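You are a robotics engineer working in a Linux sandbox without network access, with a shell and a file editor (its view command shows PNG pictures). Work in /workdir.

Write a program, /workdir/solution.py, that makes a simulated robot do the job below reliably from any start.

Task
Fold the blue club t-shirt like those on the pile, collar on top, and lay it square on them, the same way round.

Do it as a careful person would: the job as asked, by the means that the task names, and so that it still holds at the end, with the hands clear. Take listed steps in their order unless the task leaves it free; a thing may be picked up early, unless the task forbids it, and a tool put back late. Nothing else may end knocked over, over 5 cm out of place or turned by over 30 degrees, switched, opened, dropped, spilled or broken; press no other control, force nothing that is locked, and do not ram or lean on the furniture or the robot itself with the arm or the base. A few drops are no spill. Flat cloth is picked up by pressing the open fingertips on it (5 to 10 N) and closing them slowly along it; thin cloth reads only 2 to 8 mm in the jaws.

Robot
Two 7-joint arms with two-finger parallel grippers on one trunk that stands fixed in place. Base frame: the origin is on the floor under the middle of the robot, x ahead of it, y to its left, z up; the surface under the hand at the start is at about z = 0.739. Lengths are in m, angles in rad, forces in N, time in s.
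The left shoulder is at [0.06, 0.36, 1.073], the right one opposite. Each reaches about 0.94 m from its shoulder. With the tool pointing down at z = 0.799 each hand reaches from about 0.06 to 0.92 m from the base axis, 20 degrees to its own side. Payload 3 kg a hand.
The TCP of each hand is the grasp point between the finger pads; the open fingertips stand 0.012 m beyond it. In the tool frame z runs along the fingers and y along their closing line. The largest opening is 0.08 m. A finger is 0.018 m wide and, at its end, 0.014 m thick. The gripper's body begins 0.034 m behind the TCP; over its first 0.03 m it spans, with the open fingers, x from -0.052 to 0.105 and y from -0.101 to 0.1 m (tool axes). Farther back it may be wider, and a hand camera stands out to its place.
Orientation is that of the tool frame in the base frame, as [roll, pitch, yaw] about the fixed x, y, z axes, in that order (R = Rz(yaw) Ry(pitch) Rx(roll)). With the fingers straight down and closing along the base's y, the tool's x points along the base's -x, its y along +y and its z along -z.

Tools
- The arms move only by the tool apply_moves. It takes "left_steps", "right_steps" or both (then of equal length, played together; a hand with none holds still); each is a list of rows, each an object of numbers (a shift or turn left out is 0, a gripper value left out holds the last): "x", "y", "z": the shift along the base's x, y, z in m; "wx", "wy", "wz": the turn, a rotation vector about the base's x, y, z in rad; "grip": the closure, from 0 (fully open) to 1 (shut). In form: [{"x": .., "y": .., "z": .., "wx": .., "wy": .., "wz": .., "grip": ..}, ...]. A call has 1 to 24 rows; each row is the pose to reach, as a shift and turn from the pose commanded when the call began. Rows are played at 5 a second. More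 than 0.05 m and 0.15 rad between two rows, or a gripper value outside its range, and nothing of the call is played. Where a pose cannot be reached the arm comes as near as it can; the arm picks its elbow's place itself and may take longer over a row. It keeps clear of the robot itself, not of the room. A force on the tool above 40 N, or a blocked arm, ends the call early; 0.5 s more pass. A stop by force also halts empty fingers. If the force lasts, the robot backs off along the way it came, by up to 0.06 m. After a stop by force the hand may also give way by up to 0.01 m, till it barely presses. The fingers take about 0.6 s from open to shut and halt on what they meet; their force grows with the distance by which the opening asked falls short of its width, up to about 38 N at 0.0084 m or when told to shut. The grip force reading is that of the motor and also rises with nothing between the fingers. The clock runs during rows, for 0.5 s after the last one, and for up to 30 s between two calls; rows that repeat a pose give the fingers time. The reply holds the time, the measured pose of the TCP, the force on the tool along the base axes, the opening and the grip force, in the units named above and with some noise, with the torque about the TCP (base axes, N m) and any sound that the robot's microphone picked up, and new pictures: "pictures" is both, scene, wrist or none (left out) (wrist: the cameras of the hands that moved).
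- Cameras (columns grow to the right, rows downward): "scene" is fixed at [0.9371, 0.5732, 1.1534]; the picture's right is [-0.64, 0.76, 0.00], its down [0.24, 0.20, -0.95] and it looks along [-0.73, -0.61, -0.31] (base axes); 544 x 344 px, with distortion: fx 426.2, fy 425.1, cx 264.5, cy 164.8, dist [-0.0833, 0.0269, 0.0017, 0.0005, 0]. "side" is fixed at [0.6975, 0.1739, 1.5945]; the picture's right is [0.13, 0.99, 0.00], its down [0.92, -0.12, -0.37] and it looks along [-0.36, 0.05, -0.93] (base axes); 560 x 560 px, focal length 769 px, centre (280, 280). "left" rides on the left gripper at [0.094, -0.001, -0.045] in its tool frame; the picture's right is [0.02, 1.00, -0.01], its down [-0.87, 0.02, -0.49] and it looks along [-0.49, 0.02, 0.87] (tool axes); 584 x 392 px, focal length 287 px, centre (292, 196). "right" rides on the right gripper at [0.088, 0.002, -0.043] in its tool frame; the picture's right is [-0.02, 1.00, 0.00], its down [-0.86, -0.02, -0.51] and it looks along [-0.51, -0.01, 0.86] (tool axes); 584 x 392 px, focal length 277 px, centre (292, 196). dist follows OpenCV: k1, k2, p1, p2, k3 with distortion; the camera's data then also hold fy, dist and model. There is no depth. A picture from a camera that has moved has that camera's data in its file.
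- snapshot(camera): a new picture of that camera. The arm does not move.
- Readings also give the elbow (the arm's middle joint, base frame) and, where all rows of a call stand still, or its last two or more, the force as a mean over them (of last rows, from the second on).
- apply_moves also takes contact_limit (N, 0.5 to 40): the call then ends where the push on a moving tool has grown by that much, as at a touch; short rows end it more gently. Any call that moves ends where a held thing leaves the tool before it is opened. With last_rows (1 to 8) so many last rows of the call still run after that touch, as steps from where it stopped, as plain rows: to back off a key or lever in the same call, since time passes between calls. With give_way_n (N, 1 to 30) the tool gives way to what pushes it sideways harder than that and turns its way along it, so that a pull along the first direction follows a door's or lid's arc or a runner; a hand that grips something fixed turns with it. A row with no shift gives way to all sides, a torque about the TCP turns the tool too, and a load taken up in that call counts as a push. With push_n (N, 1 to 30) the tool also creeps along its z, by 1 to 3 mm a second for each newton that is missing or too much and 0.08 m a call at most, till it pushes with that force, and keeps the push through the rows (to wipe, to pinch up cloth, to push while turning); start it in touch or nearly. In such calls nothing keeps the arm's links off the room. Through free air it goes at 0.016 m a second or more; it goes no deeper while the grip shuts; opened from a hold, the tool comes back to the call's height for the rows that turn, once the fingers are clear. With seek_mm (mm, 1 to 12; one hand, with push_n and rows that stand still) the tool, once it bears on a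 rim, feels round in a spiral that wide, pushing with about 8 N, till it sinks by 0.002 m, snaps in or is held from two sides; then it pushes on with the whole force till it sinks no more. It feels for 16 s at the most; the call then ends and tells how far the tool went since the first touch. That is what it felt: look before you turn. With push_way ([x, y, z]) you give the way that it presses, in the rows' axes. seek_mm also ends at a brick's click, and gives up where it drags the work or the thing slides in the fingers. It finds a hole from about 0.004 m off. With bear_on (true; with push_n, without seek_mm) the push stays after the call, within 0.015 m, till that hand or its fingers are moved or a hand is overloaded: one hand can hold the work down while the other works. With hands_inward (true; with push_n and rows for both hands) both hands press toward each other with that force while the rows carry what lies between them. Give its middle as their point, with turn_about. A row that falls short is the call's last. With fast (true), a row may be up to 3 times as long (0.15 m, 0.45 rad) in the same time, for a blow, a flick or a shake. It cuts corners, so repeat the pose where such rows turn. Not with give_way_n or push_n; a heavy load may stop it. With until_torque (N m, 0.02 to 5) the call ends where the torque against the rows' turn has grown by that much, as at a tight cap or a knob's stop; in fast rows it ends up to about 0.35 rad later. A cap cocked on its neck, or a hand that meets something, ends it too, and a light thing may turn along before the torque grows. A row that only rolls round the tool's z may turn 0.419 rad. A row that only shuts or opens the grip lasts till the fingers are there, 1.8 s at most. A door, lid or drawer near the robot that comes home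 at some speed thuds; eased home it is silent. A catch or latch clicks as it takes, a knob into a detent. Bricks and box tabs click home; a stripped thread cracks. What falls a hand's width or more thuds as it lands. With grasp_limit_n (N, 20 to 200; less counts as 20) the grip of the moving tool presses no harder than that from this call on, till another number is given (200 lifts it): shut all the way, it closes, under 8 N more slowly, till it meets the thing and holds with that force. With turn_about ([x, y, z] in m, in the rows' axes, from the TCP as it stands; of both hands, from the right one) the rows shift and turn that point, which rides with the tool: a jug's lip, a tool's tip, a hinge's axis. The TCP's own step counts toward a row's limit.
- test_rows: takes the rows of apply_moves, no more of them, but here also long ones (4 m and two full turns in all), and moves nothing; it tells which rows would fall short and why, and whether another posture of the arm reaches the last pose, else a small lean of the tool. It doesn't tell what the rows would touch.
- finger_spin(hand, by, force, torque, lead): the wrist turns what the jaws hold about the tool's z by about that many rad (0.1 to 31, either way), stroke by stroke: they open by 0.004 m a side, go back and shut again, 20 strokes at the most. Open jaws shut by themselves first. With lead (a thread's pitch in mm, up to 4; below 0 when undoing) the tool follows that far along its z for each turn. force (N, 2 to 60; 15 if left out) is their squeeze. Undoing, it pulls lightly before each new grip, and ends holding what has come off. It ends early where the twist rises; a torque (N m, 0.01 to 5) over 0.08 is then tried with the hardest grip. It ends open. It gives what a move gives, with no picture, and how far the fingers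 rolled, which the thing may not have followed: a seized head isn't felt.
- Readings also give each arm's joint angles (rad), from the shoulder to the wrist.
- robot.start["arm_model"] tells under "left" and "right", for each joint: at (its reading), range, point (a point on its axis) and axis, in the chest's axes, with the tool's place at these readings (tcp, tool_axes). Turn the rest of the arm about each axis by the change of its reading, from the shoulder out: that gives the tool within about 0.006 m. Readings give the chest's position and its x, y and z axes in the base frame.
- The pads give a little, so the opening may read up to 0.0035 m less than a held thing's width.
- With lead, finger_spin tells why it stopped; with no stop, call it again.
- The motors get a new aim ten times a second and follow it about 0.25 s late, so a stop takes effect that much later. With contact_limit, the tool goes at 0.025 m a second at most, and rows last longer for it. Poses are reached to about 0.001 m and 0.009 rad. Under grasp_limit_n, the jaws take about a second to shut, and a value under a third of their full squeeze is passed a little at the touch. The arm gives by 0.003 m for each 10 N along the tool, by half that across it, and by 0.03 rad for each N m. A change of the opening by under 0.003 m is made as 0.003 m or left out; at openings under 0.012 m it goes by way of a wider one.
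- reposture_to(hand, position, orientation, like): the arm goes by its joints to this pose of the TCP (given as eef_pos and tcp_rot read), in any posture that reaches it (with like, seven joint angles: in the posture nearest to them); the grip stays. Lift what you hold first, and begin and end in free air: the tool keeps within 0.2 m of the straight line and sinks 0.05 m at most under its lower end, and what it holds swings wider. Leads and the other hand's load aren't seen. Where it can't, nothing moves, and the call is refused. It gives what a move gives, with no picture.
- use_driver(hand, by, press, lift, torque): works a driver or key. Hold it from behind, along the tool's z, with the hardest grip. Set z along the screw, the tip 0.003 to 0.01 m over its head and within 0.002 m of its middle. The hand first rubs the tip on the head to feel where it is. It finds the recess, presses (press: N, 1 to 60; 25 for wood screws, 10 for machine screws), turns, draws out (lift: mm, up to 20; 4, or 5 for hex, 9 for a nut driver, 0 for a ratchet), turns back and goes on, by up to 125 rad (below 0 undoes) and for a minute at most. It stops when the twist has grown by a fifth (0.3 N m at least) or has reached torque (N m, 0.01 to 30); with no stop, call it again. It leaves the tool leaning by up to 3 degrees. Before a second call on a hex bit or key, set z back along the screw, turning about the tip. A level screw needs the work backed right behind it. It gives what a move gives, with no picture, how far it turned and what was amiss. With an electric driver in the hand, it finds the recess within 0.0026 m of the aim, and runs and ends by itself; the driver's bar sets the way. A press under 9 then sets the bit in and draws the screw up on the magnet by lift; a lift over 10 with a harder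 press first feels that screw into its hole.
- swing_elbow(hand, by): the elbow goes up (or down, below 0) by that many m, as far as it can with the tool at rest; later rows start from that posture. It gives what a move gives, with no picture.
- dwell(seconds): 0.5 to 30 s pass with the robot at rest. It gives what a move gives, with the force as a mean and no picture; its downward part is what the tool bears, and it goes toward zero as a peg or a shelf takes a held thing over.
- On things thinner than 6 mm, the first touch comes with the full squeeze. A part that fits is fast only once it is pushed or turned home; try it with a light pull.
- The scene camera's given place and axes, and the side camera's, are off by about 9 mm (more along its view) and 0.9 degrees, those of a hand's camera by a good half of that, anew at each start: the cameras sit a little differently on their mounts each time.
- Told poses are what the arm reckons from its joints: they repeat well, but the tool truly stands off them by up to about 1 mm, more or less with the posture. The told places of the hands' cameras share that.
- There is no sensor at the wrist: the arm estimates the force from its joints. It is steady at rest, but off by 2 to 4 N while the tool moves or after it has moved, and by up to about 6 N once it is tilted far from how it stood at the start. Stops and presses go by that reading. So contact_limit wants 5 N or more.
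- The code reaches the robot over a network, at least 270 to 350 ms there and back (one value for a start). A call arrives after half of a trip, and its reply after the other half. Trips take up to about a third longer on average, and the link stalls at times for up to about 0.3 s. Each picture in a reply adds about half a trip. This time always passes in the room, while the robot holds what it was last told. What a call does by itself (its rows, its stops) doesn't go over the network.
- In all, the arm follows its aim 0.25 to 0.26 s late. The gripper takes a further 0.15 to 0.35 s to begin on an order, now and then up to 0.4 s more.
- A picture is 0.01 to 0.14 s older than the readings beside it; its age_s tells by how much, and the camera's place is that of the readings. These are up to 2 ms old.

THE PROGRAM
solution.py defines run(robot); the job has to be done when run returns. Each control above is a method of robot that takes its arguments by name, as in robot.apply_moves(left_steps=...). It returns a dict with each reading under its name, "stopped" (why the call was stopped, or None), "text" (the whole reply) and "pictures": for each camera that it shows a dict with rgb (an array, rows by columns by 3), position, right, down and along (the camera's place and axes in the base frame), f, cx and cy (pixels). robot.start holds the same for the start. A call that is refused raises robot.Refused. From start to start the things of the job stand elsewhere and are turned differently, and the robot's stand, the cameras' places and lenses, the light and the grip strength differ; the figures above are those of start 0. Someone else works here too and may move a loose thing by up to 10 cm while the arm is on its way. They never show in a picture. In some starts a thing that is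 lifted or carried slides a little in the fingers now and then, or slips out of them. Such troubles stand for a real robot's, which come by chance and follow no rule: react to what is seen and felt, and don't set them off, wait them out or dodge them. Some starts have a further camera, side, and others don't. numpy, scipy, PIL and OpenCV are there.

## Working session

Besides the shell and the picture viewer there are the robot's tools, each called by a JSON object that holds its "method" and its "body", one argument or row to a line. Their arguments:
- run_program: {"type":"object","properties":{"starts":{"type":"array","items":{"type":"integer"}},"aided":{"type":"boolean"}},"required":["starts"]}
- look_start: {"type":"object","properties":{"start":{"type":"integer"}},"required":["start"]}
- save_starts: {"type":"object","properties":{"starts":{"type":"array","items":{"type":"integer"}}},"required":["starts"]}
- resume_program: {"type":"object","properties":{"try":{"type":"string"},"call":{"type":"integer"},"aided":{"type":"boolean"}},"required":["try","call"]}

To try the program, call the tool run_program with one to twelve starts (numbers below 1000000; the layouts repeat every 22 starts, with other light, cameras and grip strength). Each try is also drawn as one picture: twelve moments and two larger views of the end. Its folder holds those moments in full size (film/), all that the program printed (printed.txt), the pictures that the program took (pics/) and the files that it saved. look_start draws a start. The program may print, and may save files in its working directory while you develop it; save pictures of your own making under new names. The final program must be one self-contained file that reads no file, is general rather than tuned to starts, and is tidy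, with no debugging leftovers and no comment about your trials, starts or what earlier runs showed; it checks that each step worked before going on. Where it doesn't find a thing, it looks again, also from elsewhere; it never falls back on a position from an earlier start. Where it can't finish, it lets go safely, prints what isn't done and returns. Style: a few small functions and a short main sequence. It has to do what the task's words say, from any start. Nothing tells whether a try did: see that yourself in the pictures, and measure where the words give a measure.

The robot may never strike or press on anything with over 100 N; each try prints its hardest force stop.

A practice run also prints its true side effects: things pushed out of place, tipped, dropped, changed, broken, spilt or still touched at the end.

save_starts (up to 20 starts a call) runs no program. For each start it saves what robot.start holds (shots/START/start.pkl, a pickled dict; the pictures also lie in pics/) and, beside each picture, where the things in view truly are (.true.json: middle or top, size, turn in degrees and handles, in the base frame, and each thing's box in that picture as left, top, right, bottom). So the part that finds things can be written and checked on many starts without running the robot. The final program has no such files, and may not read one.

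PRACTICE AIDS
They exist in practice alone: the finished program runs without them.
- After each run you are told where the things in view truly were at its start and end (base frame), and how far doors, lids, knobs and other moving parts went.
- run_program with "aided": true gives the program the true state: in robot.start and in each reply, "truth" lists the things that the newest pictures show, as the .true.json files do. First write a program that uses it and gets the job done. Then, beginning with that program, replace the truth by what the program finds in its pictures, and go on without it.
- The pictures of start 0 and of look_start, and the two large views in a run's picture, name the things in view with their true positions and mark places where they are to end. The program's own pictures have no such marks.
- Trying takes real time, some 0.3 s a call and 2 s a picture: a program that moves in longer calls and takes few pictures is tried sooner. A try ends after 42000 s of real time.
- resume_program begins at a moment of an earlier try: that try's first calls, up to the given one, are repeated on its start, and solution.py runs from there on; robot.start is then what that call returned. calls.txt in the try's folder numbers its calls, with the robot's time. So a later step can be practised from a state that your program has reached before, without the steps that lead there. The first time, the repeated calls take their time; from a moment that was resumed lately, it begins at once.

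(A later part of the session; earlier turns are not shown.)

View /workdir/v/e.png

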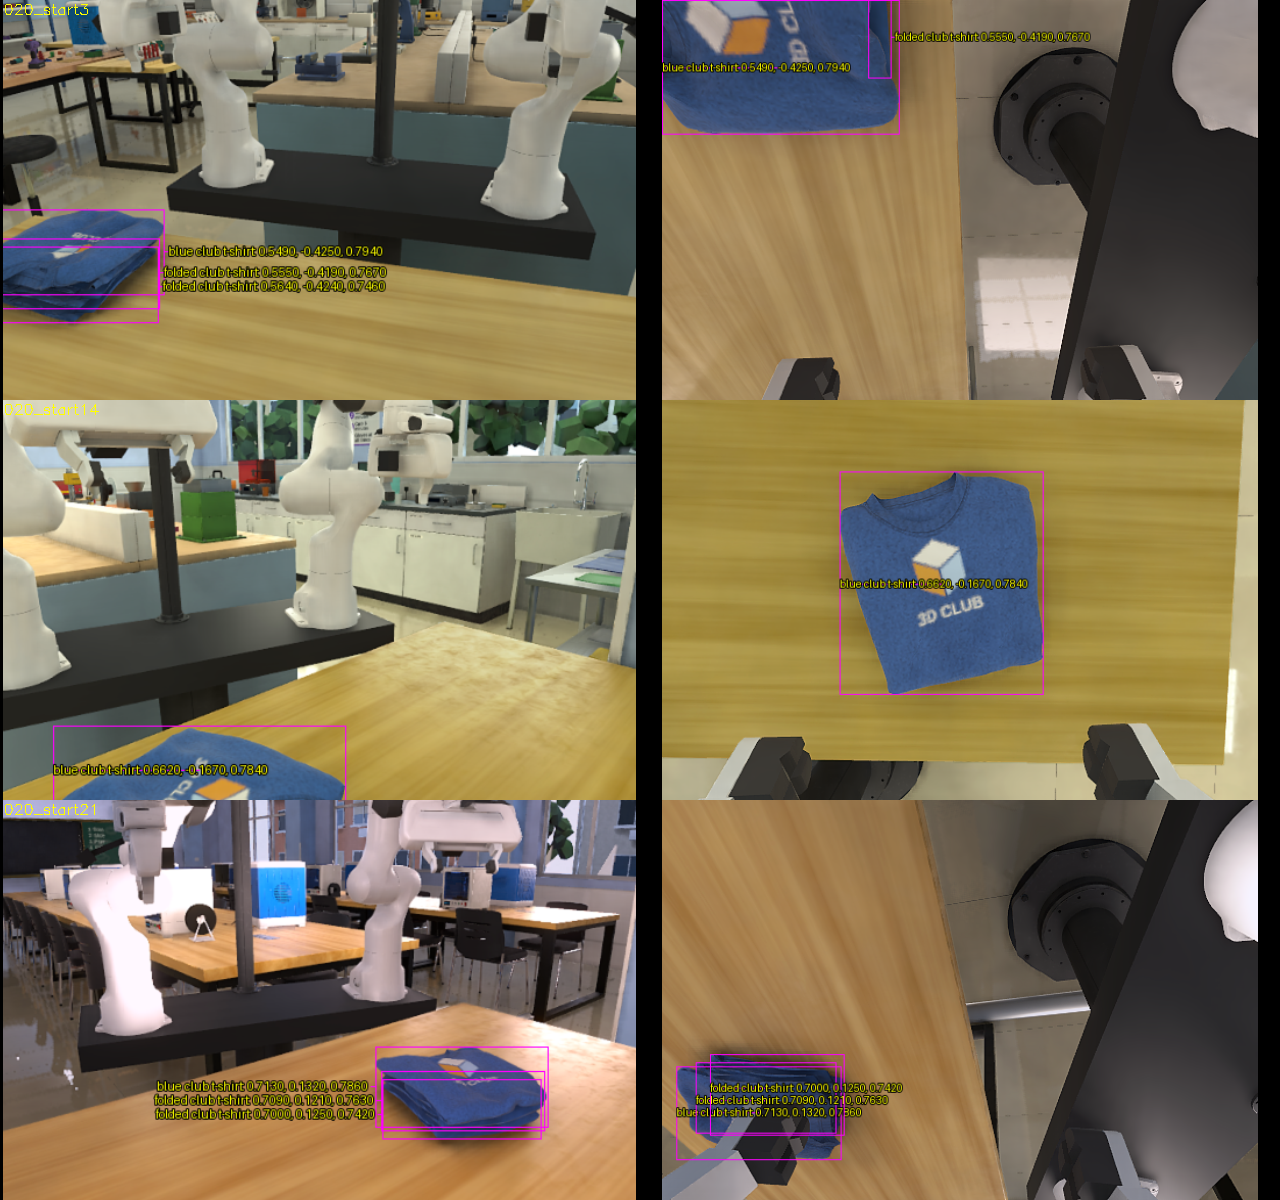

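View /workdir/v/m.png

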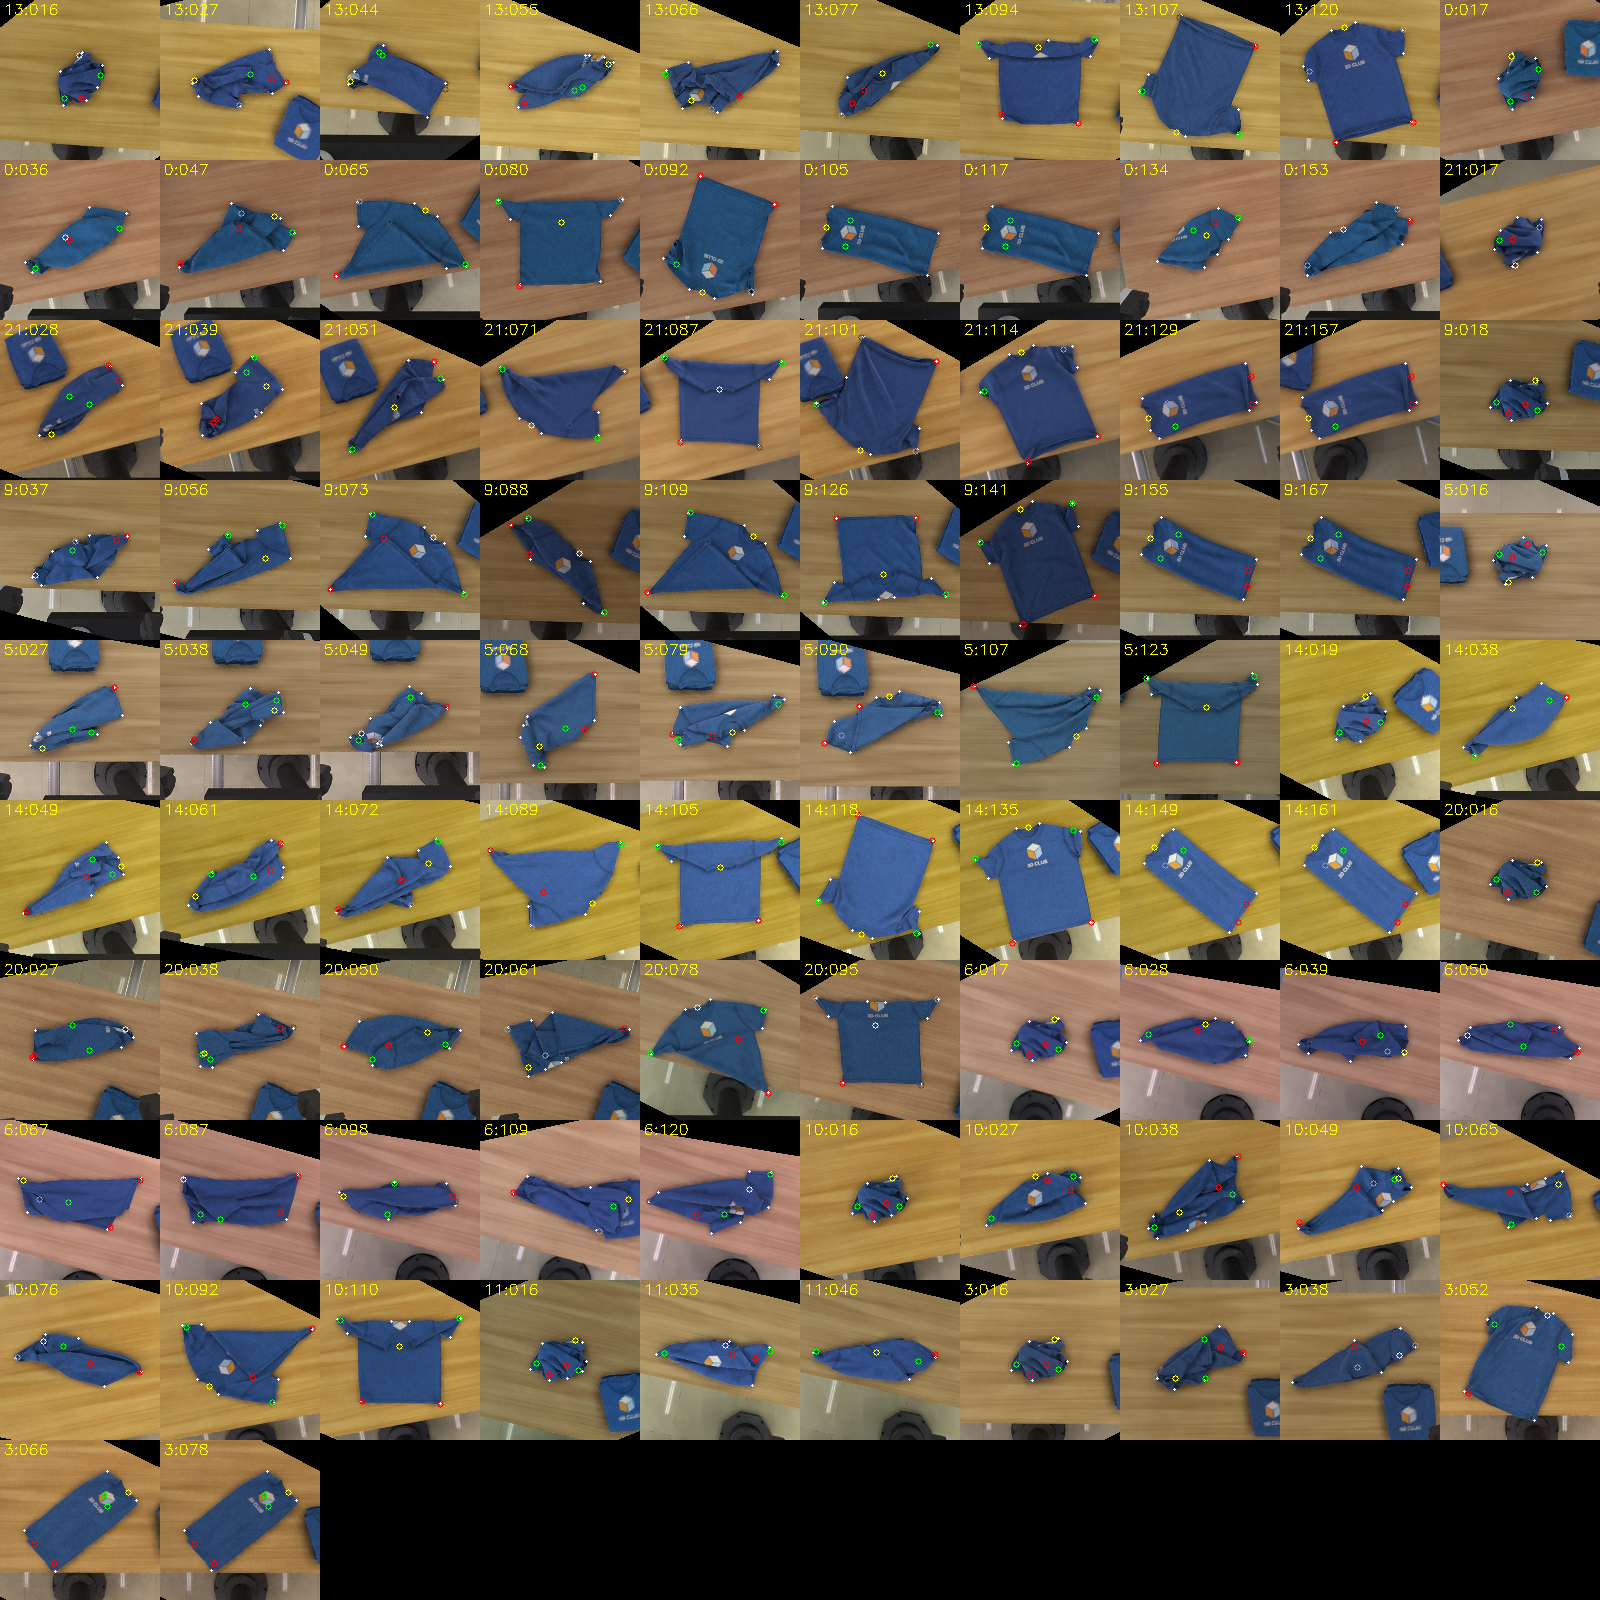

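```bash
cd /workdir && wc -l src/*.py dev/*.py && cat src/a_rig.py
```

```text
   345 src/a_rig.py
   261 src/b_see.py
   209 src/c_plan.py
   287 src/d_job.py
    44 dev/base0.py
    85 dev/base1.py
    43 dev/base2.py
    14 dev/base3.py
    10 dev/build.py
    51 dev/cal.py
    16 dev/e1.py
     9 dev/e10.py
    23 dev/e11.py
     6 dev/e12.py
    11 dev/e13.py
     6 dev/e2.py
    59 dev/e3.py
    12 dev/e4.py
    19 dev/e5.py
    27 dev/e6.py
    20 dev/e7.py
    11 dev/e8.py
    11 dev/e9.py
     4 dev/ends.py
    71 dev/harness.py
    19 dev/looks.py
    26 dev/mock.py
    14 dev/mont.py
    13 dev/mosaic.py
    20 dev/ortho.py
    16 dev/snaps.py
    16 dev/t1.py
    19 dev/t2.py
    40 dev/t3.py
    16 dev/t4.py
    12 dev/t5.py
     9 dev/t6.py
    22 dev/tab.py
  1896 total
"""Fold the crumpled club t-shirt and lay it on the pile of folded ones.

The shirt is hung from its corners until it lies flat and face up. One two-handed lay folds
both sides under, a second one halves it onto the pile. The pile is slid to where both hands
reach it, and slid back to its place at the end.

Places and directions in the plane of the table are complex numbers, x + iy.
"""
import itertools
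from collections import namedtuple

import cv2
import numpy as np
from scipy import ndimage
from scipy.optimize import least_squares
from scipy.spatial.transform import Rotation

HANDS = ('left', 'right')
SIDE = {'left': 1, 'right': -1}
SHOULDER = {'left': 0.06 + 0.36j, 'right': 0.06 - 0.36j}
SHOULDER_Z = 1.073
MAX_STRETCH = 0.703                     # from shoulder to wrist, with the elbow still bent
WRIST_RANGE = 2.7
FINGERTIP = 0.012
GRIPPER_HULL = np.array([(x, side * y, z) for side in (1, -1) for x, y, z in (
    (0.009, 0.029, 0.012), (-0.009, 0.029, 0.012), (0.04, 0.1, -0.026), (-0.045, 0.1, -0.026), (0.105, 0.03, -0.026))])
CLEAR_HEIGHT = 0.13                     # over all the cloth on the table

SHIRT_WIDTH, SHIRT_LENGTH = 0.336, 0.468
LOGO_FROM_HEM, FOLD_FROM_LOGO = 0.354, 0.138
PILE_WIDTH, PILE_LENGTH, PILE_HEIGHT = 0.20, 0.227, 0.042
STRIP_WIDTH = 0.19                      # with the sides folded under; it widens a little in the air

# A hand: TCP place, TCP height over the table, the way from its camera to its fingers, and the
# lean about the closing line (above 0 lifts the camera's side).
Pose = namedtuple('Pose', 'at height yaw pitch')
# A garment: its middle and the way its collar points.
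Place = namedtuple('Place', 'at way')
# Laying down with both hands: their middle at the end, the way from the right hand to the left,
# the way back to where the cloth touches first, and stations (distance back, height).
Lay = namedtuple('Lay', 'at line back path')


class Trouble(Exception):
    """A step did not work."""


def unit(z):
    return z / np.abs(z)


def wrap(angle):
    return (angle + np.pi) % (2 * np.pi) - np.pi


def over(excess, scale):
    return (np.maximum(excess, 0) / scale) ** 2


def choices(*axes):
    """Every combination of the given values, as flat arrays."""
    return [a.ravel() for a in np.meshgrid(*axes, indexing='ij')]


def other(hand):
    return 'right' if hand == 'left' else 'left'


# ---------------------------------------------------------------- arms

def stretch(arm, fingers):
    """Distance from shoulder to wrist, for the TCP at `arm` from the shoulder."""
    along = (arm * fingers).sum(-1)
    across = np.linalg.norm(arm - along[..., None] * fingers, axis=-1)
    return np.hypot(along - 0.207, across - 0.088)


def tool_axes(yaw, pitch):
    return Rotation.from_euler('yz', np.stack([pitch + np.pi, yaw], -1))


def unwrapped(turns):
    """Rotation vectors that go on smoothly past half a turn."""
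    vectors = turns.as_rotvec()
    for before, vector in zip(vectors, vectors[1:]):
        if np.linalg.norm(vector - before) > np.pi:
            vector *= 1 - 2 * np.pi / np.linalg.norm(vector)
    return vectors


def easy_yaw(hand, at):
    """The yaw that leaves the wrist in the middle of its range."""
    return np.angle(at - SHOULDER[hand]) - SIDE[hand] * np.pi / 4


def pose(hand, at, height, yaw, pitch=0.0):
    """A pose, with its yaw on the turn that the wrist's range allows."""
    return Pose(at, height, easy_yaw(hand, at) + wrap(yaw - easy_yaw(hand, at)), pitch)


def stroke(begin, way):
    """Poses for letting go: the opening fingers move on and smooth out the pinch."""
    steps = ((0.002, 0), (0.006, 0), (0.012, 0), (0.02, 0), (0.03, 0), (0.045, 0), (0.055, 0.015), (0.055, 0.05))
    return [begin._replace(at=begin.at + shift * way, height=begin.height + up) for shift, up in steps]


def rest_pose(hand):
    return pose(hand, 0.38 + 0.33j * SIDE[hand], 0.35, -SIDE[hand] * np.pi / 2)


class Arms:
    """Moves the hands through poses."""

    def __init__(self, robot):
        self.robot, self.reading = robot, robot.start
        self.misses = []                    # where a pinch has just found no cloth
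        self.set_table(SHOULDER_Z - 0.33)   # only for the first look round; then it is measured

    def set_table(self, z):
        self.table_z = z
        self.pose = {hand: self.measured_pose(hand) for hand in HANDS}

    def position(self, hand):
        return np.array(self.reading[hand + '_eef_pos'], float)

    def rotation(self, hand):
        return Rotation.from_euler('xyz', self.reading[hand + '_tcp_rot'])

    def measured_pose(self, hand):
        x, y, z = self.position(hand)
        pitch, _, yaw = self.rotation(hand).as_euler('yxz')
        return pose(hand, x + 1j * y, z - self.table_z, yaw, wrap(pitch - np.pi))

    def holds(self, hand):
        return 0.0007 < self.reading[hand + '_width'] < 0.022

    def arm_vector(self, hand, at, height):
        flat = at - SHOULDER[hand]
        return np.stack([flat.real, flat.imag, height + self.table_z - SHOULDER_Z], -1)

    def frames(self, hand, track):
        """Positions and rotations along a track; the fingers tilt outward where reach needs it."""
        at, (height, yaw, pitch) = track[:, 0], track[:, 1:].real.T
        arm, axes = self.arm_vector(hand, at, height), tool_axes(yaw, pitch)
        hinge = np.cross([0, 0, -1.0], arm)
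        hinge /= np.linalg.norm(hinge, axis=1, keepdims=True)
        tilts, fingers = np.arange(0, 1.9, 0.02), axes.apply([0, 0, 1.0])
        need = [stretch(arm, Rotation.from_rotvec(hinge * t).apply(fingers)) for t in tilts]
        tilt = tilts[np.maximum(need, MAX_STRETCH).argmin(0)]
        axes = Rotation.from_rotvec(hinge * tilt[:, None]) * axes
        lowest = (axes.as_matrix()[:, 2] @ GRIPPER_HULL.T).min(1)
        return np.c_[at.real, at.imag, np.maximum(height, -lowest) + self.table_z], axes

    def tracks(self, ways, speed, ease):
        """One frame a row for each hand, beginning with the one it has. `ease` rows are averaged."""
        tracks = {hand: np.array([self.pose[hand]], complex) for hand in ways}
        fine = np.linspace(0, 1, 9)
        for goals in zip(*ways.values()):
            legs = {hand: (tracks[hand][-1], np.array(goal) - tracks[hand][-1])
                    for hand, goal in zip(ways, goals)}
            seconds = np.full(len(fine) - 1, 1e-4)
            for hand, (begin, step) in legs.items():
                places, axes = self.frames(hand, begin + fine[:, None] * step)
                turns = (axes[1:] * axes[:-1].inv()).magnitude()
                shifts = np.linalg.norm(np.diff(places, axis=0), axis=1)
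                seconds = np.maximum(seconds, np.maximum(shifts, turns / 3) / speed)
            clock = np.r_[0, np.cumsum(seconds)]
            ticks = np.linspace(0, clock[-1], int(np.ceil(clock[-1] * 5)) + 1)[1:]
            share = np.interp(ticks, clock, fine)[:, None]
            for hand, (begin, step) in legs.items():
                tracks[hand] = np.r_[tracks[hand], begin + share * step]
        frames = {}
        for hand, track in tracks.items():
            padded = np.pad(track, ((ease - 1, ease - 1), (0, 0)), 'edge')
            track = np.lib.stride_tricks.sliding_window_view(padded, ease, axis=0).mean(-1)
            places, axes = self.frames(hand, track)
            fade = np.linspace(1, 0, len(track))[:, None]
            askew = (self.rotation(hand) * axes[0].inv()).as_rotvec()
            frames[hand] = (places + fade * (self.position(hand) - places[0]),
                            Rotation.from_rotvec(fade * askew) * axes)
        return frames

    @staticmethod
    def rows(frames, begin, picks, **grip):
        steps = {}
        for hand, (places, axes) in frames.items():
            moves = np.c_[places[picks] - places[begin], unwrapped(axes[picks] * axes[begin].inv())]
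            steps[hand + '_steps'] = [dict(zip(('x', 'y', 'z', 'wx', 'wy', 'wz'), move), **grip)
                                      for move in moves.tolist()]
        return steps

    def play(self, **call):
        self.reading = self.robot.apply_moves(**call)

    def can(self, ways):
        """Whether the robot finds that the hands get through these poses."""
        frames = self.tracks(ways, 2.5, 1)
        last = len(next(iter(frames.values()))[0]) - 1
        picks = np.unique(np.linspace(1, last, 24).round().astype(int))
        try:
            return 'fall short' not in self.robot.test_rows(**self.rows(frames, 0, picks))['text']
        except self.robot.Refused:
            return False

    def move(self, ways, speed=0.5, ease=1, opening=None, **limits):
        """Take each hand through its list of poses; the lists are equally long."""
        frames = self.tracks(ways, speed, ease)
        grip = {} if opening is None else {'grip': 1 - opening / 0.08}
        count = len(next(iter(frames.values()))[0])
        if speed > 0.2:
            limits['fast'] = True
        for begin in range(0, count - 1, 24):
            picks = np.arange(begin + 1, min(begin + 25, count))
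            self.play(**self.rows(frames, begin, picks, **grip), **limits)
            short = max(np.linalg.norm(places[picks[-1]] - self.position(hand))
                        for hand, (places, _) in frames.items())
            if self.reading['stopped'] or short > 0.025:
                self.pose.update({hand: self.measured_pose(hand) for hand in ways})
                raise Trouble(self.reading['stopped'] or 'an arm fell short')
        self.pose.update({hand: way[-1] for hand, way in ways.items()})

    def travel(self, goals, opening=None):
        """Go through free air to one pose a hand."""
        try:
            self.move({hand: [self.clear(hand), goal] for hand, goal in goals.items()}, 0.45, 2, opening)
        except Trouble:
            self.part_arms()
            self.move({hand: [goal] for hand, goal in goals.items()}, 0.2, 2, opening)

    def clear(self, hand):
        return self.pose[hand]._replace(height=max(self.pose[hand].height, CLEAR_HEIGHT))

    def part_arms(self):
        """Take each arm back to its own side, beginning with the one that is farther across."""
        for hand in sorted(HANDS, key=lambda h: SIDE[h] * self.pose[h].at.imag):
            rest = rest_pose(hand)
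            try:
                self.move({hand: [self.clear(hand)._replace(at=rest.at), rest]}, 0.2, 2)
            except Trouble:
                places, axes = self.frames(hand, np.array([rest]))
                self.reading = self.robot.reposture_to(
                    hand=hand, position=places[0].tolist(), orientation=axes[0].as_euler('xyz').tolist(),
                    like=list(self.robot.start[hand + '_joint angles']))
                self.pose[hand] = rest

    def press(self, hands, rows):
        """Lower the fingertips until they bear on the table."""
        for _ in range(5):
            self.play(**{hand + '_steps': [{}] * rows for hand in hands}, push_n=8)
            for hand in hands:
                self.pose[hand] = Pose(*self.measured_pose(hand)[:2], *self.pose[hand][2:])
            if all(self.reading[hand + '_force'][2] > 5 for hand in hands):
                return
        raise Trouble('the fingertips met nothing')

    def pinch_pose(self, hand, at, yaw, pitch):
        """The pose nearest to the given one that aims both fingertips evenly at `at`."""
        yaws, pitches = choices(yaw + np.linspace(-1.6, 1.6, 33), np.linspace(-0.36, 0.6, 33))
        fingers = tool_axes(yaws, pitches).apply([0, 0, 1.0])
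        need = stretch(self.arm_vector(hand, at, 0.0) - FINGERTIP * fingers, fingers)
        k = np.argmin((yaws - yaw) ** 2 + 5 * (pitches - pitch) ** 2 + over(need - MAX_STRETCH + 0.002, 0.001)
                      + over(abs(wrap(yaws - easy_yaw(hand, at))) - WRIST_RANGE, 0.01))
        return pose(hand, at + 0.025 * np.tan(pitches[k]) * np.exp(1j * yaws[k]), 0.025, yaws[k], pitches[k])

    def pinch(self, poses, opening):
        """Press the open fingertips on the cloth and close them slowly along it."""
        self.travel({hand: low._replace(height=CLEAR_HEIGHT) for hand, low in poses.items()}, opening)
        self.move({hand: [low] for hand, low in poses.items()}, 0.15, 2)
        self.press(poses, 8)
        closing = [dict(grip=grip, x=0.0003 * (-1) ** k)
                   for k, grip in enumerate(np.linspace(1 - opening / 0.08, 0.78, 5)[1:].tolist())]
        self.play(**{hand + '_steps': [{}, *closing, dict(grip=1)] for hand in poses}, push_n=8)
        self.move({hand: [self.pose[hand]._replace(height=self.pose[hand].height + 0.015)] for hand in poses},
                  0.04, opening=0)
        missed = [low.at for hand, low in poses.items() if not self.holds(hand)]
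        self.misses = self.misses + missed if missed else []
        self.check_hold(poses)

    def check_hold(self, hands):
        if not all(self.holds(hand) for hand in hands):
            raise Trouble('a hand has no cloth in it')

    def let_go(self, hands, way):
        self.move({hand: stroke(self.pose[hand], way) for hand in hands}, 0.2, opening=0.03)


class Hold:
    """Both hands on the shirt, moved as one."""

    def __init__(self, arms, left, right, pitch):
        self.arms, self.pitch = arms, pitch
        self.middle, self.span, self.height = (left + right) / 2, abs(left - right), 0.0
        self.angle = self.first_angle = np.angle((left - right) / 1j)
        self.pinches = {hand: arms.pinch_pose(hand, at, self.angle - SIDE[hand] * np.pi / 2, pitch)
                        for hand, at in zip(HANDS, (left, right))}

    def hand_pose(self, hand, middle, angle, height):
        half = self.span / 2 - FINGERTIP * np.sin(self.pitch)
        at = middle + SIDE[hand] * 1j * np.exp(1j * angle) * half
        turn = self.pinches[hand].yaw + angle - self.first_angle - easy_yaw(hand, at)
        return Pose(at, height, easy_yaw(hand, at) + np.clip(turn, -WRIST_RANGE, WRIST_RANGE), self.pitch)

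    def ways(self, stations):
        return {hand: [self.hand_pose(hand, *station) for station in stations] for hand in HANDS}

    def lifting(self, lay):
        """Stations from here to where the shirt hangs ready for a lay."""
        middle, angle, height = self.laying(lay)[0]
        return [(self.middle + along * (middle - self.middle), self.angle + along * (angle - self.angle),
                 self.height + up * (height - self.height))
                for along, up in ((0, 0.35), (0.15, 0.7), (0.4, 0.97), (0.7, 1), (1, 1))]

    @staticmethod
    def laying(lay):
        return [(lay.at + shift * lay.back, np.angle(lay.line / 1j), height) for shift, height in lay.path]

    def first_possible(self, lays):
        for lay in lays:
            ways = self.ways(self.lifting(lay) + self.laying(lay))
            for hand, low in self.pinches.items():
                reaching = [] if self.height else [low._replace(height=CLEAR_HEIGHT), low._replace(height=0.015)]
                ways[hand] = [*reaching, *ways[hand], stroke(ways[hand][-1], -lay.back)[-3]]
            if self.arms.can(ways):
                return lay
        return None

    def go(self, stations, speed, ease):
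        self.arms.move(self.ways(stations), speed, ease)
        self.middle, self.angle, self.height = stations[-1]
        self.arms.check_hold(HANDS)

    def tauten(self, longest):
        """Part the hands until the cloth between them pulls, or is that long."""
        while self.span < longest:
            self.span = min(self.span + 0.025, longest)
            self.go([(self.middle, self.angle, self.height)], 0.1, 1)
            x, y, _ = np.subtract(self.arms.reading['right_force'], self.arms.reading['left_force'])
            pull = ((x + 1j * y) / np.exp(1j * self.angle)).imag
            if pull > 8:
                self.span = 0.95 * self.span - min(0.001 * pull, 0.025)
                return

    def lay_down(self, lay, speed):
        self.go(self.laying(lay), speed, 1)
        self.arms.let_go(HANDS, -lay.back)
```

```bash
cd /workdir && cat src/b_see.py
```

```text
# ---------------------------------------------------------------- pictures

CELL = 0.002
GRID = np.add.outer(np.arange(0.1, 1.3, CELL), 1j * np.arange(-0.9, 0.9, CELL))


def camera_axes(picture):
    return np.c_[picture['right'], picture['down'], picture['along']]


def matched_rays(shots):
    """Features seen in two pictures: which pictures, and the rays in their cameras' axes."""
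    sift, found, matches = cv2.SIFT_create(1200, contrastThreshold=0.012), [], []
    for _, picture in shots:
        points, looks = sift.detectAndCompute(cv2.cvtColor(picture['rgb'], cv2.COLOR_RGB2GRAY), None)
        pixels = np.reshape([p.pt for p in points], (-1, 2)) - [picture['cx'], picture['cy']]
        found.append((np.c_[pixels / picture['f'], np.ones(len(pixels))], looks))
    for i, j in itertools.combinations([k for k, f in enumerate(found) if len(f[0]) > 2], 2):
        matches += [(i, j, *found[i][0][best.queryIdx], *found[j][0][best.trainIdx])
                    for best, second in cv2.BFMatcher().knnMatch(found[i][1], found[j][1], 2)
                    if best.distance < 0.7 * second.distance]
    matches = np.reshape(matches, (-1, 8))
    return matches[:, :2].astype(int), matches[:, 2:].reshape(-1, 2, 3)


def calibrate(shots):
    """Turn and shift of each hand camera that make matched rays meet, and the table's height."""
    which, rays = matched_rays(shots)
    axes = np.array([camera_axes(picture) for _, picture in shots])[which]
    eyes = np.array([picture['position'] for _, picture in shots])[which]
    owner = np.array([HANDS.index(hand) for hand, _ in shots])[which]

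    def meet(errors):
        errors = errors.reshape(2, 6)
        ways = (axes @ Rotation.from_rotvec(errors[:, :3]).as_matrix()[owner] @ rays[..., None])[..., 0]
        origins = eyes + (axes @ errors[owner, 3:, None])[..., 0]
        normal, base = np.cross(ways[:, 0], ways[:, 1]), origins[:, 1] - origins[:, 0]
        size = np.linalg.norm(normal, axis=1) + 1e-9
        depth = (np.cross(base, ways[:, 1]) * normal).sum(1) / size ** 2
        return (base * normal).sum(1) / size, origins[:, 0, 2] + depth * ways[:, 0, 2]

    errors, usual = np.zeros(12), np.tile([0.006] * 3 + [0.004] * 3, 2)
    for gate in (0.03, 0.01, 0.004, 0.002):
        gap, z = meet(errors)
        good = (abs(gap) < gate) & (abs(z - SHOULDER_Z + 0.3) < 0.12)
        if good.sum() < 15:
            raise Trouble('the table was not seen well enough')
        errors = least_squares(lambda e: np.r_[meet(e)[0][good] * 3 / gate, 0.5 * e / usual],
                               errors, loss='soft_l1', x_scale=usual).x
    z = meet(errors)[1][good]
    return dict(zip(HANDS, errors.reshape(2, 6))), np.percentile(z, 25)


def corrected(picture, error):
    axes = camera_axes(picture)
    right, down, along = (axes @ Rotation.from_rotvec(error[:3]).as_matrix()).T
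    return dict(picture, position=picture['position'] + axes @ error[3:], right=right, down=down, along=along)


def top_view(picture, z):
    """The picture's colours on GRID at height z; NaN where it shows nothing."""
    points = np.dstack([GRID.real, GRID.imag, np.full(GRID.shape, z)]) - picture['position']
    seen = (points @ camera_axes(picture)).astype(np.float32)
    pixels = seen[..., :2] / np.maximum(seen[..., 2:], 1e-3) * picture['f'] + [picture['cx'], picture['cy']]
    return cv2.remap(picture['rgb'].astype(np.float32), pixels.astype(np.float32), None,
                     cv2.INTER_LINEAR, borderValue=(np.nan,) * 3)


def blueness(view):
    return (view[..., 2] - view[..., 0]) / (view[..., 2] + view[..., 0] + 10)


def morph(mask, operation, size):
    cells = int(size / CELL) | 1
    disc = cv2.getStructuringElement(cv2.MORPH_ELLIPSE, (cells, cells))
    return cv2.morphologyEx(mask.astype(np.uint8), operation, disc) > 0


def blobs(mask, least_area):
    """The connected parts of a mask, largest first."""
    labels, _ = ndimage.label(mask)
    areas = np.bincount(labels.ravel())[1:] * CELL ** 2
    return [labels == k + 1 for k in np.argsort(-areas) if areas[k] >= least_area]


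def outline(mask):
    """Points round a blob, CELL apart."""
    rings, _ = cv2.findContours(mask.astype(np.uint8), cv2.RETR_EXTERNAL, cv2.CHAIN_APPROX_NONE)
    columns, rows = max(rings, key=len)[:, 0].T
    ring = GRID[rows, columns]
    run = np.r_[0, np.cumsum(abs(np.diff(ring)))]
    return np.interp(np.arange(0, run[-1], CELL), run, ring)


def covers(mask, points):
    cells = (points - GRID[0, 0]) / CELL
    return mask[np.clip(np.rint(cells.real).astype(int), 0, GRID.shape[0] - 1),
                np.clip(np.rint(cells.imag).astype(int), 0, GRID.shape[1] - 1)]


def distance_from(mask):
    return ndimage.distance_transform_edt(~mask) * CELL


def patch(along, across):
    """Points that fill a rectangle."""
    return np.add.outer(np.arange(*along, CELL), 1j * np.arange(*across, CELL))


def outside(points, place, length=PILE_LENGTH, width=PILE_WIDTH):
    """Signed distance of points from a rectangle, by default a folded shirt."""
    local = (points - place.at) / place.way
    x, y = abs(local.real) - length / 2, abs(local.imag) - width / 2
    return np.hypot(np.maximum(x, 0), np.maximum(y, 0)) + np.minimum(np.maximum(x, y), 0)


def printed(view, cloth):
    light = view.sum(-1)
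    return cloth & ((blueness(view) < 0.15) | (light > 1.45 * np.nanmedian(light[cloth])))


def logos(view, cloth):
    """The printed cubes that lie open on the cloth, each with the way to its collar."""
    found = []
    for cube in blobs(morph(morph(printed(view, cloth), cv2.MORPH_CLOSE, 0.006), cv2.MORPH_OPEN, 0.03), 0.0016):
        orange = cube & (blueness(view) < -0.2)
        if cube.sum() * CELL ** 2 < 0.008 and 0.12 < orange.sum() / cube.sum() < 0.55:
            middle = GRID[cube].mean()
            found.append(Place(middle, unit(GRID[orange].mean() - middle) * np.exp(-2.17j)))
    return found


class Table:
    """The table top, as the rectangle round everything of its colour."""

    def __init__(self, views):
        wood = np.zeros(GRID.shape, bool)
        ahead = (abs(GRID.real - 0.72) < 0.15) & (abs(GRID.imag) < 0.45)
        for view in views:
            view = cv2.GaussianBlur(view, (0, 0), 1.5)
            warmth = np.log((view[..., 0] + 8) / (view[..., 2] + 8))
            usual, high = np.nanpercentile(warmth[ahead & ~(blueness(view) > 0.1)], [50, 84])
            alike = warmth > usual - np.clip(4 * (high - usual), 0.07, 0.35)
            for part in blobs(morph(alike, cv2.MORPH_OPEN, 0.02), 0.1)[:1]:
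                wood |= part
        if not wood.any():
            raise Trouble('the table was not found')
        ring = outline(wood)
        ways = np.exp(1j * np.arange(-0.75, 0.75, 0.005))
        turned = ring / ways[:, None]
        self.way = ways[np.argmin(np.ptp(turned.real, axis=1) * np.ptp(turned.imag, axis=1))]
        ring = ring / self.way
        self.near, self.far = ring.real.min(), ring.real.max()
        self.right, self.left = ring.imag.min(), ring.imag.max()

    def from_edges(self, points):
        depth = (points / self.way).real
        return np.minimum(depth - self.near, self.far - depth)

    def from_ends(self, points):
        across = (points / self.way).imag
        return np.minimum(across - self.right, self.left - across)

    def spots(self):
        """Places from above which all of it is seen."""
        return [self.way * (self.near + 0.28 + 1j * y) for y in np.linspace(self.right + 0.33, self.left - 0.33, 3)]

    def cloth_in(self, view):
        near = (self.from_edges(GRID) > -0.08) & (self.from_ends(GRID) > 0.012)
        blue = morph((blueness(view) > 0.15) & near, cv2.MORPH_OPEN, 0.006)
        return ndimage.binary_fill_holes(blue)


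def parallax(picture, points, z_from, z_to):
    """Where the rays through points at one height cross another height."""
    x, y, z = picture['position']
    return x + 1j * y + (points - x - 1j * y) * (z - z_to) / (z - z_from)


def find_pile(picture, table, table_z):
    """The share of the pile's outline that the picture shows, and the pile's place."""
    top = table_z + PILE_HEIGHT - 0.004
    view = top_view(picture, top)
    best = (0, None)
    for cloth in blobs(table.cloth_in(view), 0.035):
        upper = outline(cloth)
        lower = parallax(picture, upper, top, table_z + 0.004)

        def misfit(values):
            place = Place(values[0] + 1j * values[1], np.exp(1j * values[2]))
            return np.minimum(outside(upper, place), outside(lower, place))

        for logo, turn in itertools.product(logos(view, cloth), (-0.25, 0.25)):
            guess = [logo.at.real, logo.at.imag, np.angle(logo.way) + turn]
            fit = least_squares(misfit, guess, loss='cauchy', f_scale=0.01, x_scale=[1, 1, 8])
            share = (abs(fit.fun) < 0.011).sum() * CELL / (2 * PILE_LENGTH + 2 * PILE_WIDTH)
            if share > best[0]:
                best = (share, Place(fit.x[0] + 1j * fit.x[1], np.exp(1j * fit.x[2])))
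    return best



class Shirt:
    """What a view from above shows of the shirt. Corners are indices into its outline."""

    def __init__(self, view, mask):
        self.mask, self.ring = mask, outline(mask)
        self.middle, self.area = GRID[mask].mean(), mask.sum() * CELL ** 2
        self.logo = next(iter(logos(view, mask)), None)
        self.face_up = printed(view, morph(mask, cv2.MORPH_ERODE, 0.01)).sum() * CELL ** 2 > 0.001
        behind, ahead = np.roll(self.ring, 20) - self.ring, np.roll(self.ring, -20) - self.ring
        sense = np.sign((self.ring.conj() * np.roll(self.ring, -1)).imag.sum())
        self.angle = (sense * np.angle(behind * ahead.conj())) % (2 * np.pi)
        self.grips = self.ring + 0.02 * np.exp(1j * (np.angle(ahead) + sense * self.angle / 2))
        smooth = ndimage.gaussian_filter1d(self.angle, 2, mode='wrap')
        self.corners = np.flatnonzero((smooth == ndimage.minimum_filter1d(smooth, 25, mode='wrap')) & (smooth < 2.6))

    def pairs(self):
        return list(itertools.combinations(self.corners, 2))

    def apart(self, pair):
        return abs(self.ring[pair[0]] - self.ring[pair[1]])

    def hem_misfit(self, pair):
        """How unlike the hem the outline between two corners is."""
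        first, last = sorted(pair)
        edge = min(self.ring[first:last + 1], np.r_[self.ring[last:], self.ring[:first + 1]], key=len)
        bow = abs(((edge - edge[0]) / unit(edge[-1] - edge[0])).imag).max()
        return (over(SHIRT_WIDTH - self.apart(pair), 0.035) + over(self.apart(pair) - SHIRT_WIDTH - 0.01, 0.015)
                + over(bow, 0.025) + over(abs(self.angle[list(pair)] - 1.45), 0.5).sum())

    def open_hem(self):
        """The middle of the hem, if the shirt lies spread out and face up."""
        if not self.logo or len(self.corners) < 2:
            return None
        pair = min(self.pairs(), key=self.hem_misfit)
        one, two = self.ring[list(pair)]
        way = 1j * unit(one - two)
        hem = Place((one + two) / 2, way * np.sign((self.logo.way / way).real))
        offset = (self.logo.at - hem.at) / hem.way
        chest = covers(self.mask, self.logo.at + self.logo.way * patch((-0.05, 0.07), (-0.13, 0.13)))
        beyond = covers(self.mask, self.logo.at + self.logo.way * patch((0.13, 0.17), (-0.13, 0.13)))
        spread = (self.hem_misfit(pair) < 5 and abs(self.logo.way - hem.way) < 0.3 and 0.17 < offset.real < 0.38
                  and abs(offset.imag) < 0.05 and chest.mean() > 0.98 and beyond.mean() < 0.05)
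        return hem if spread else None

    def strip(self):
        """Middle and width of the line to halve it on, if both sides are neatly folded under."""
        if not self.logo:
            return None
        ways = self.logo.way * np.exp(1j * np.linspace(-0.2, 0.2, 81))
        way = ways[np.ptp((self.ring / ways[:, None]).imag, axis=1).argmin()]
        ring = (self.ring - self.logo.at) / way
        waist = ring.imag[abs(ring.real + FOLD_FROM_LOGO) < 0.02]
        neat = (0.165 < np.ptp(ring.imag) < 0.232 and abs(ring.imag.max() + ring.imag.min()) < 0.04
                and 0.08 < ring.real.max() < 0.13 and -0.39 < ring.real.min() < -0.3
                and self.area > 0.82 * np.ptp(ring.real) * np.ptp(ring.imag))
        if not neat:
            return None
        return Place(self.logo.at + way * (0.5j * (waist.max() + waist.min()) - FOLD_FROM_LOGO), way), np.ptp(waist)
```

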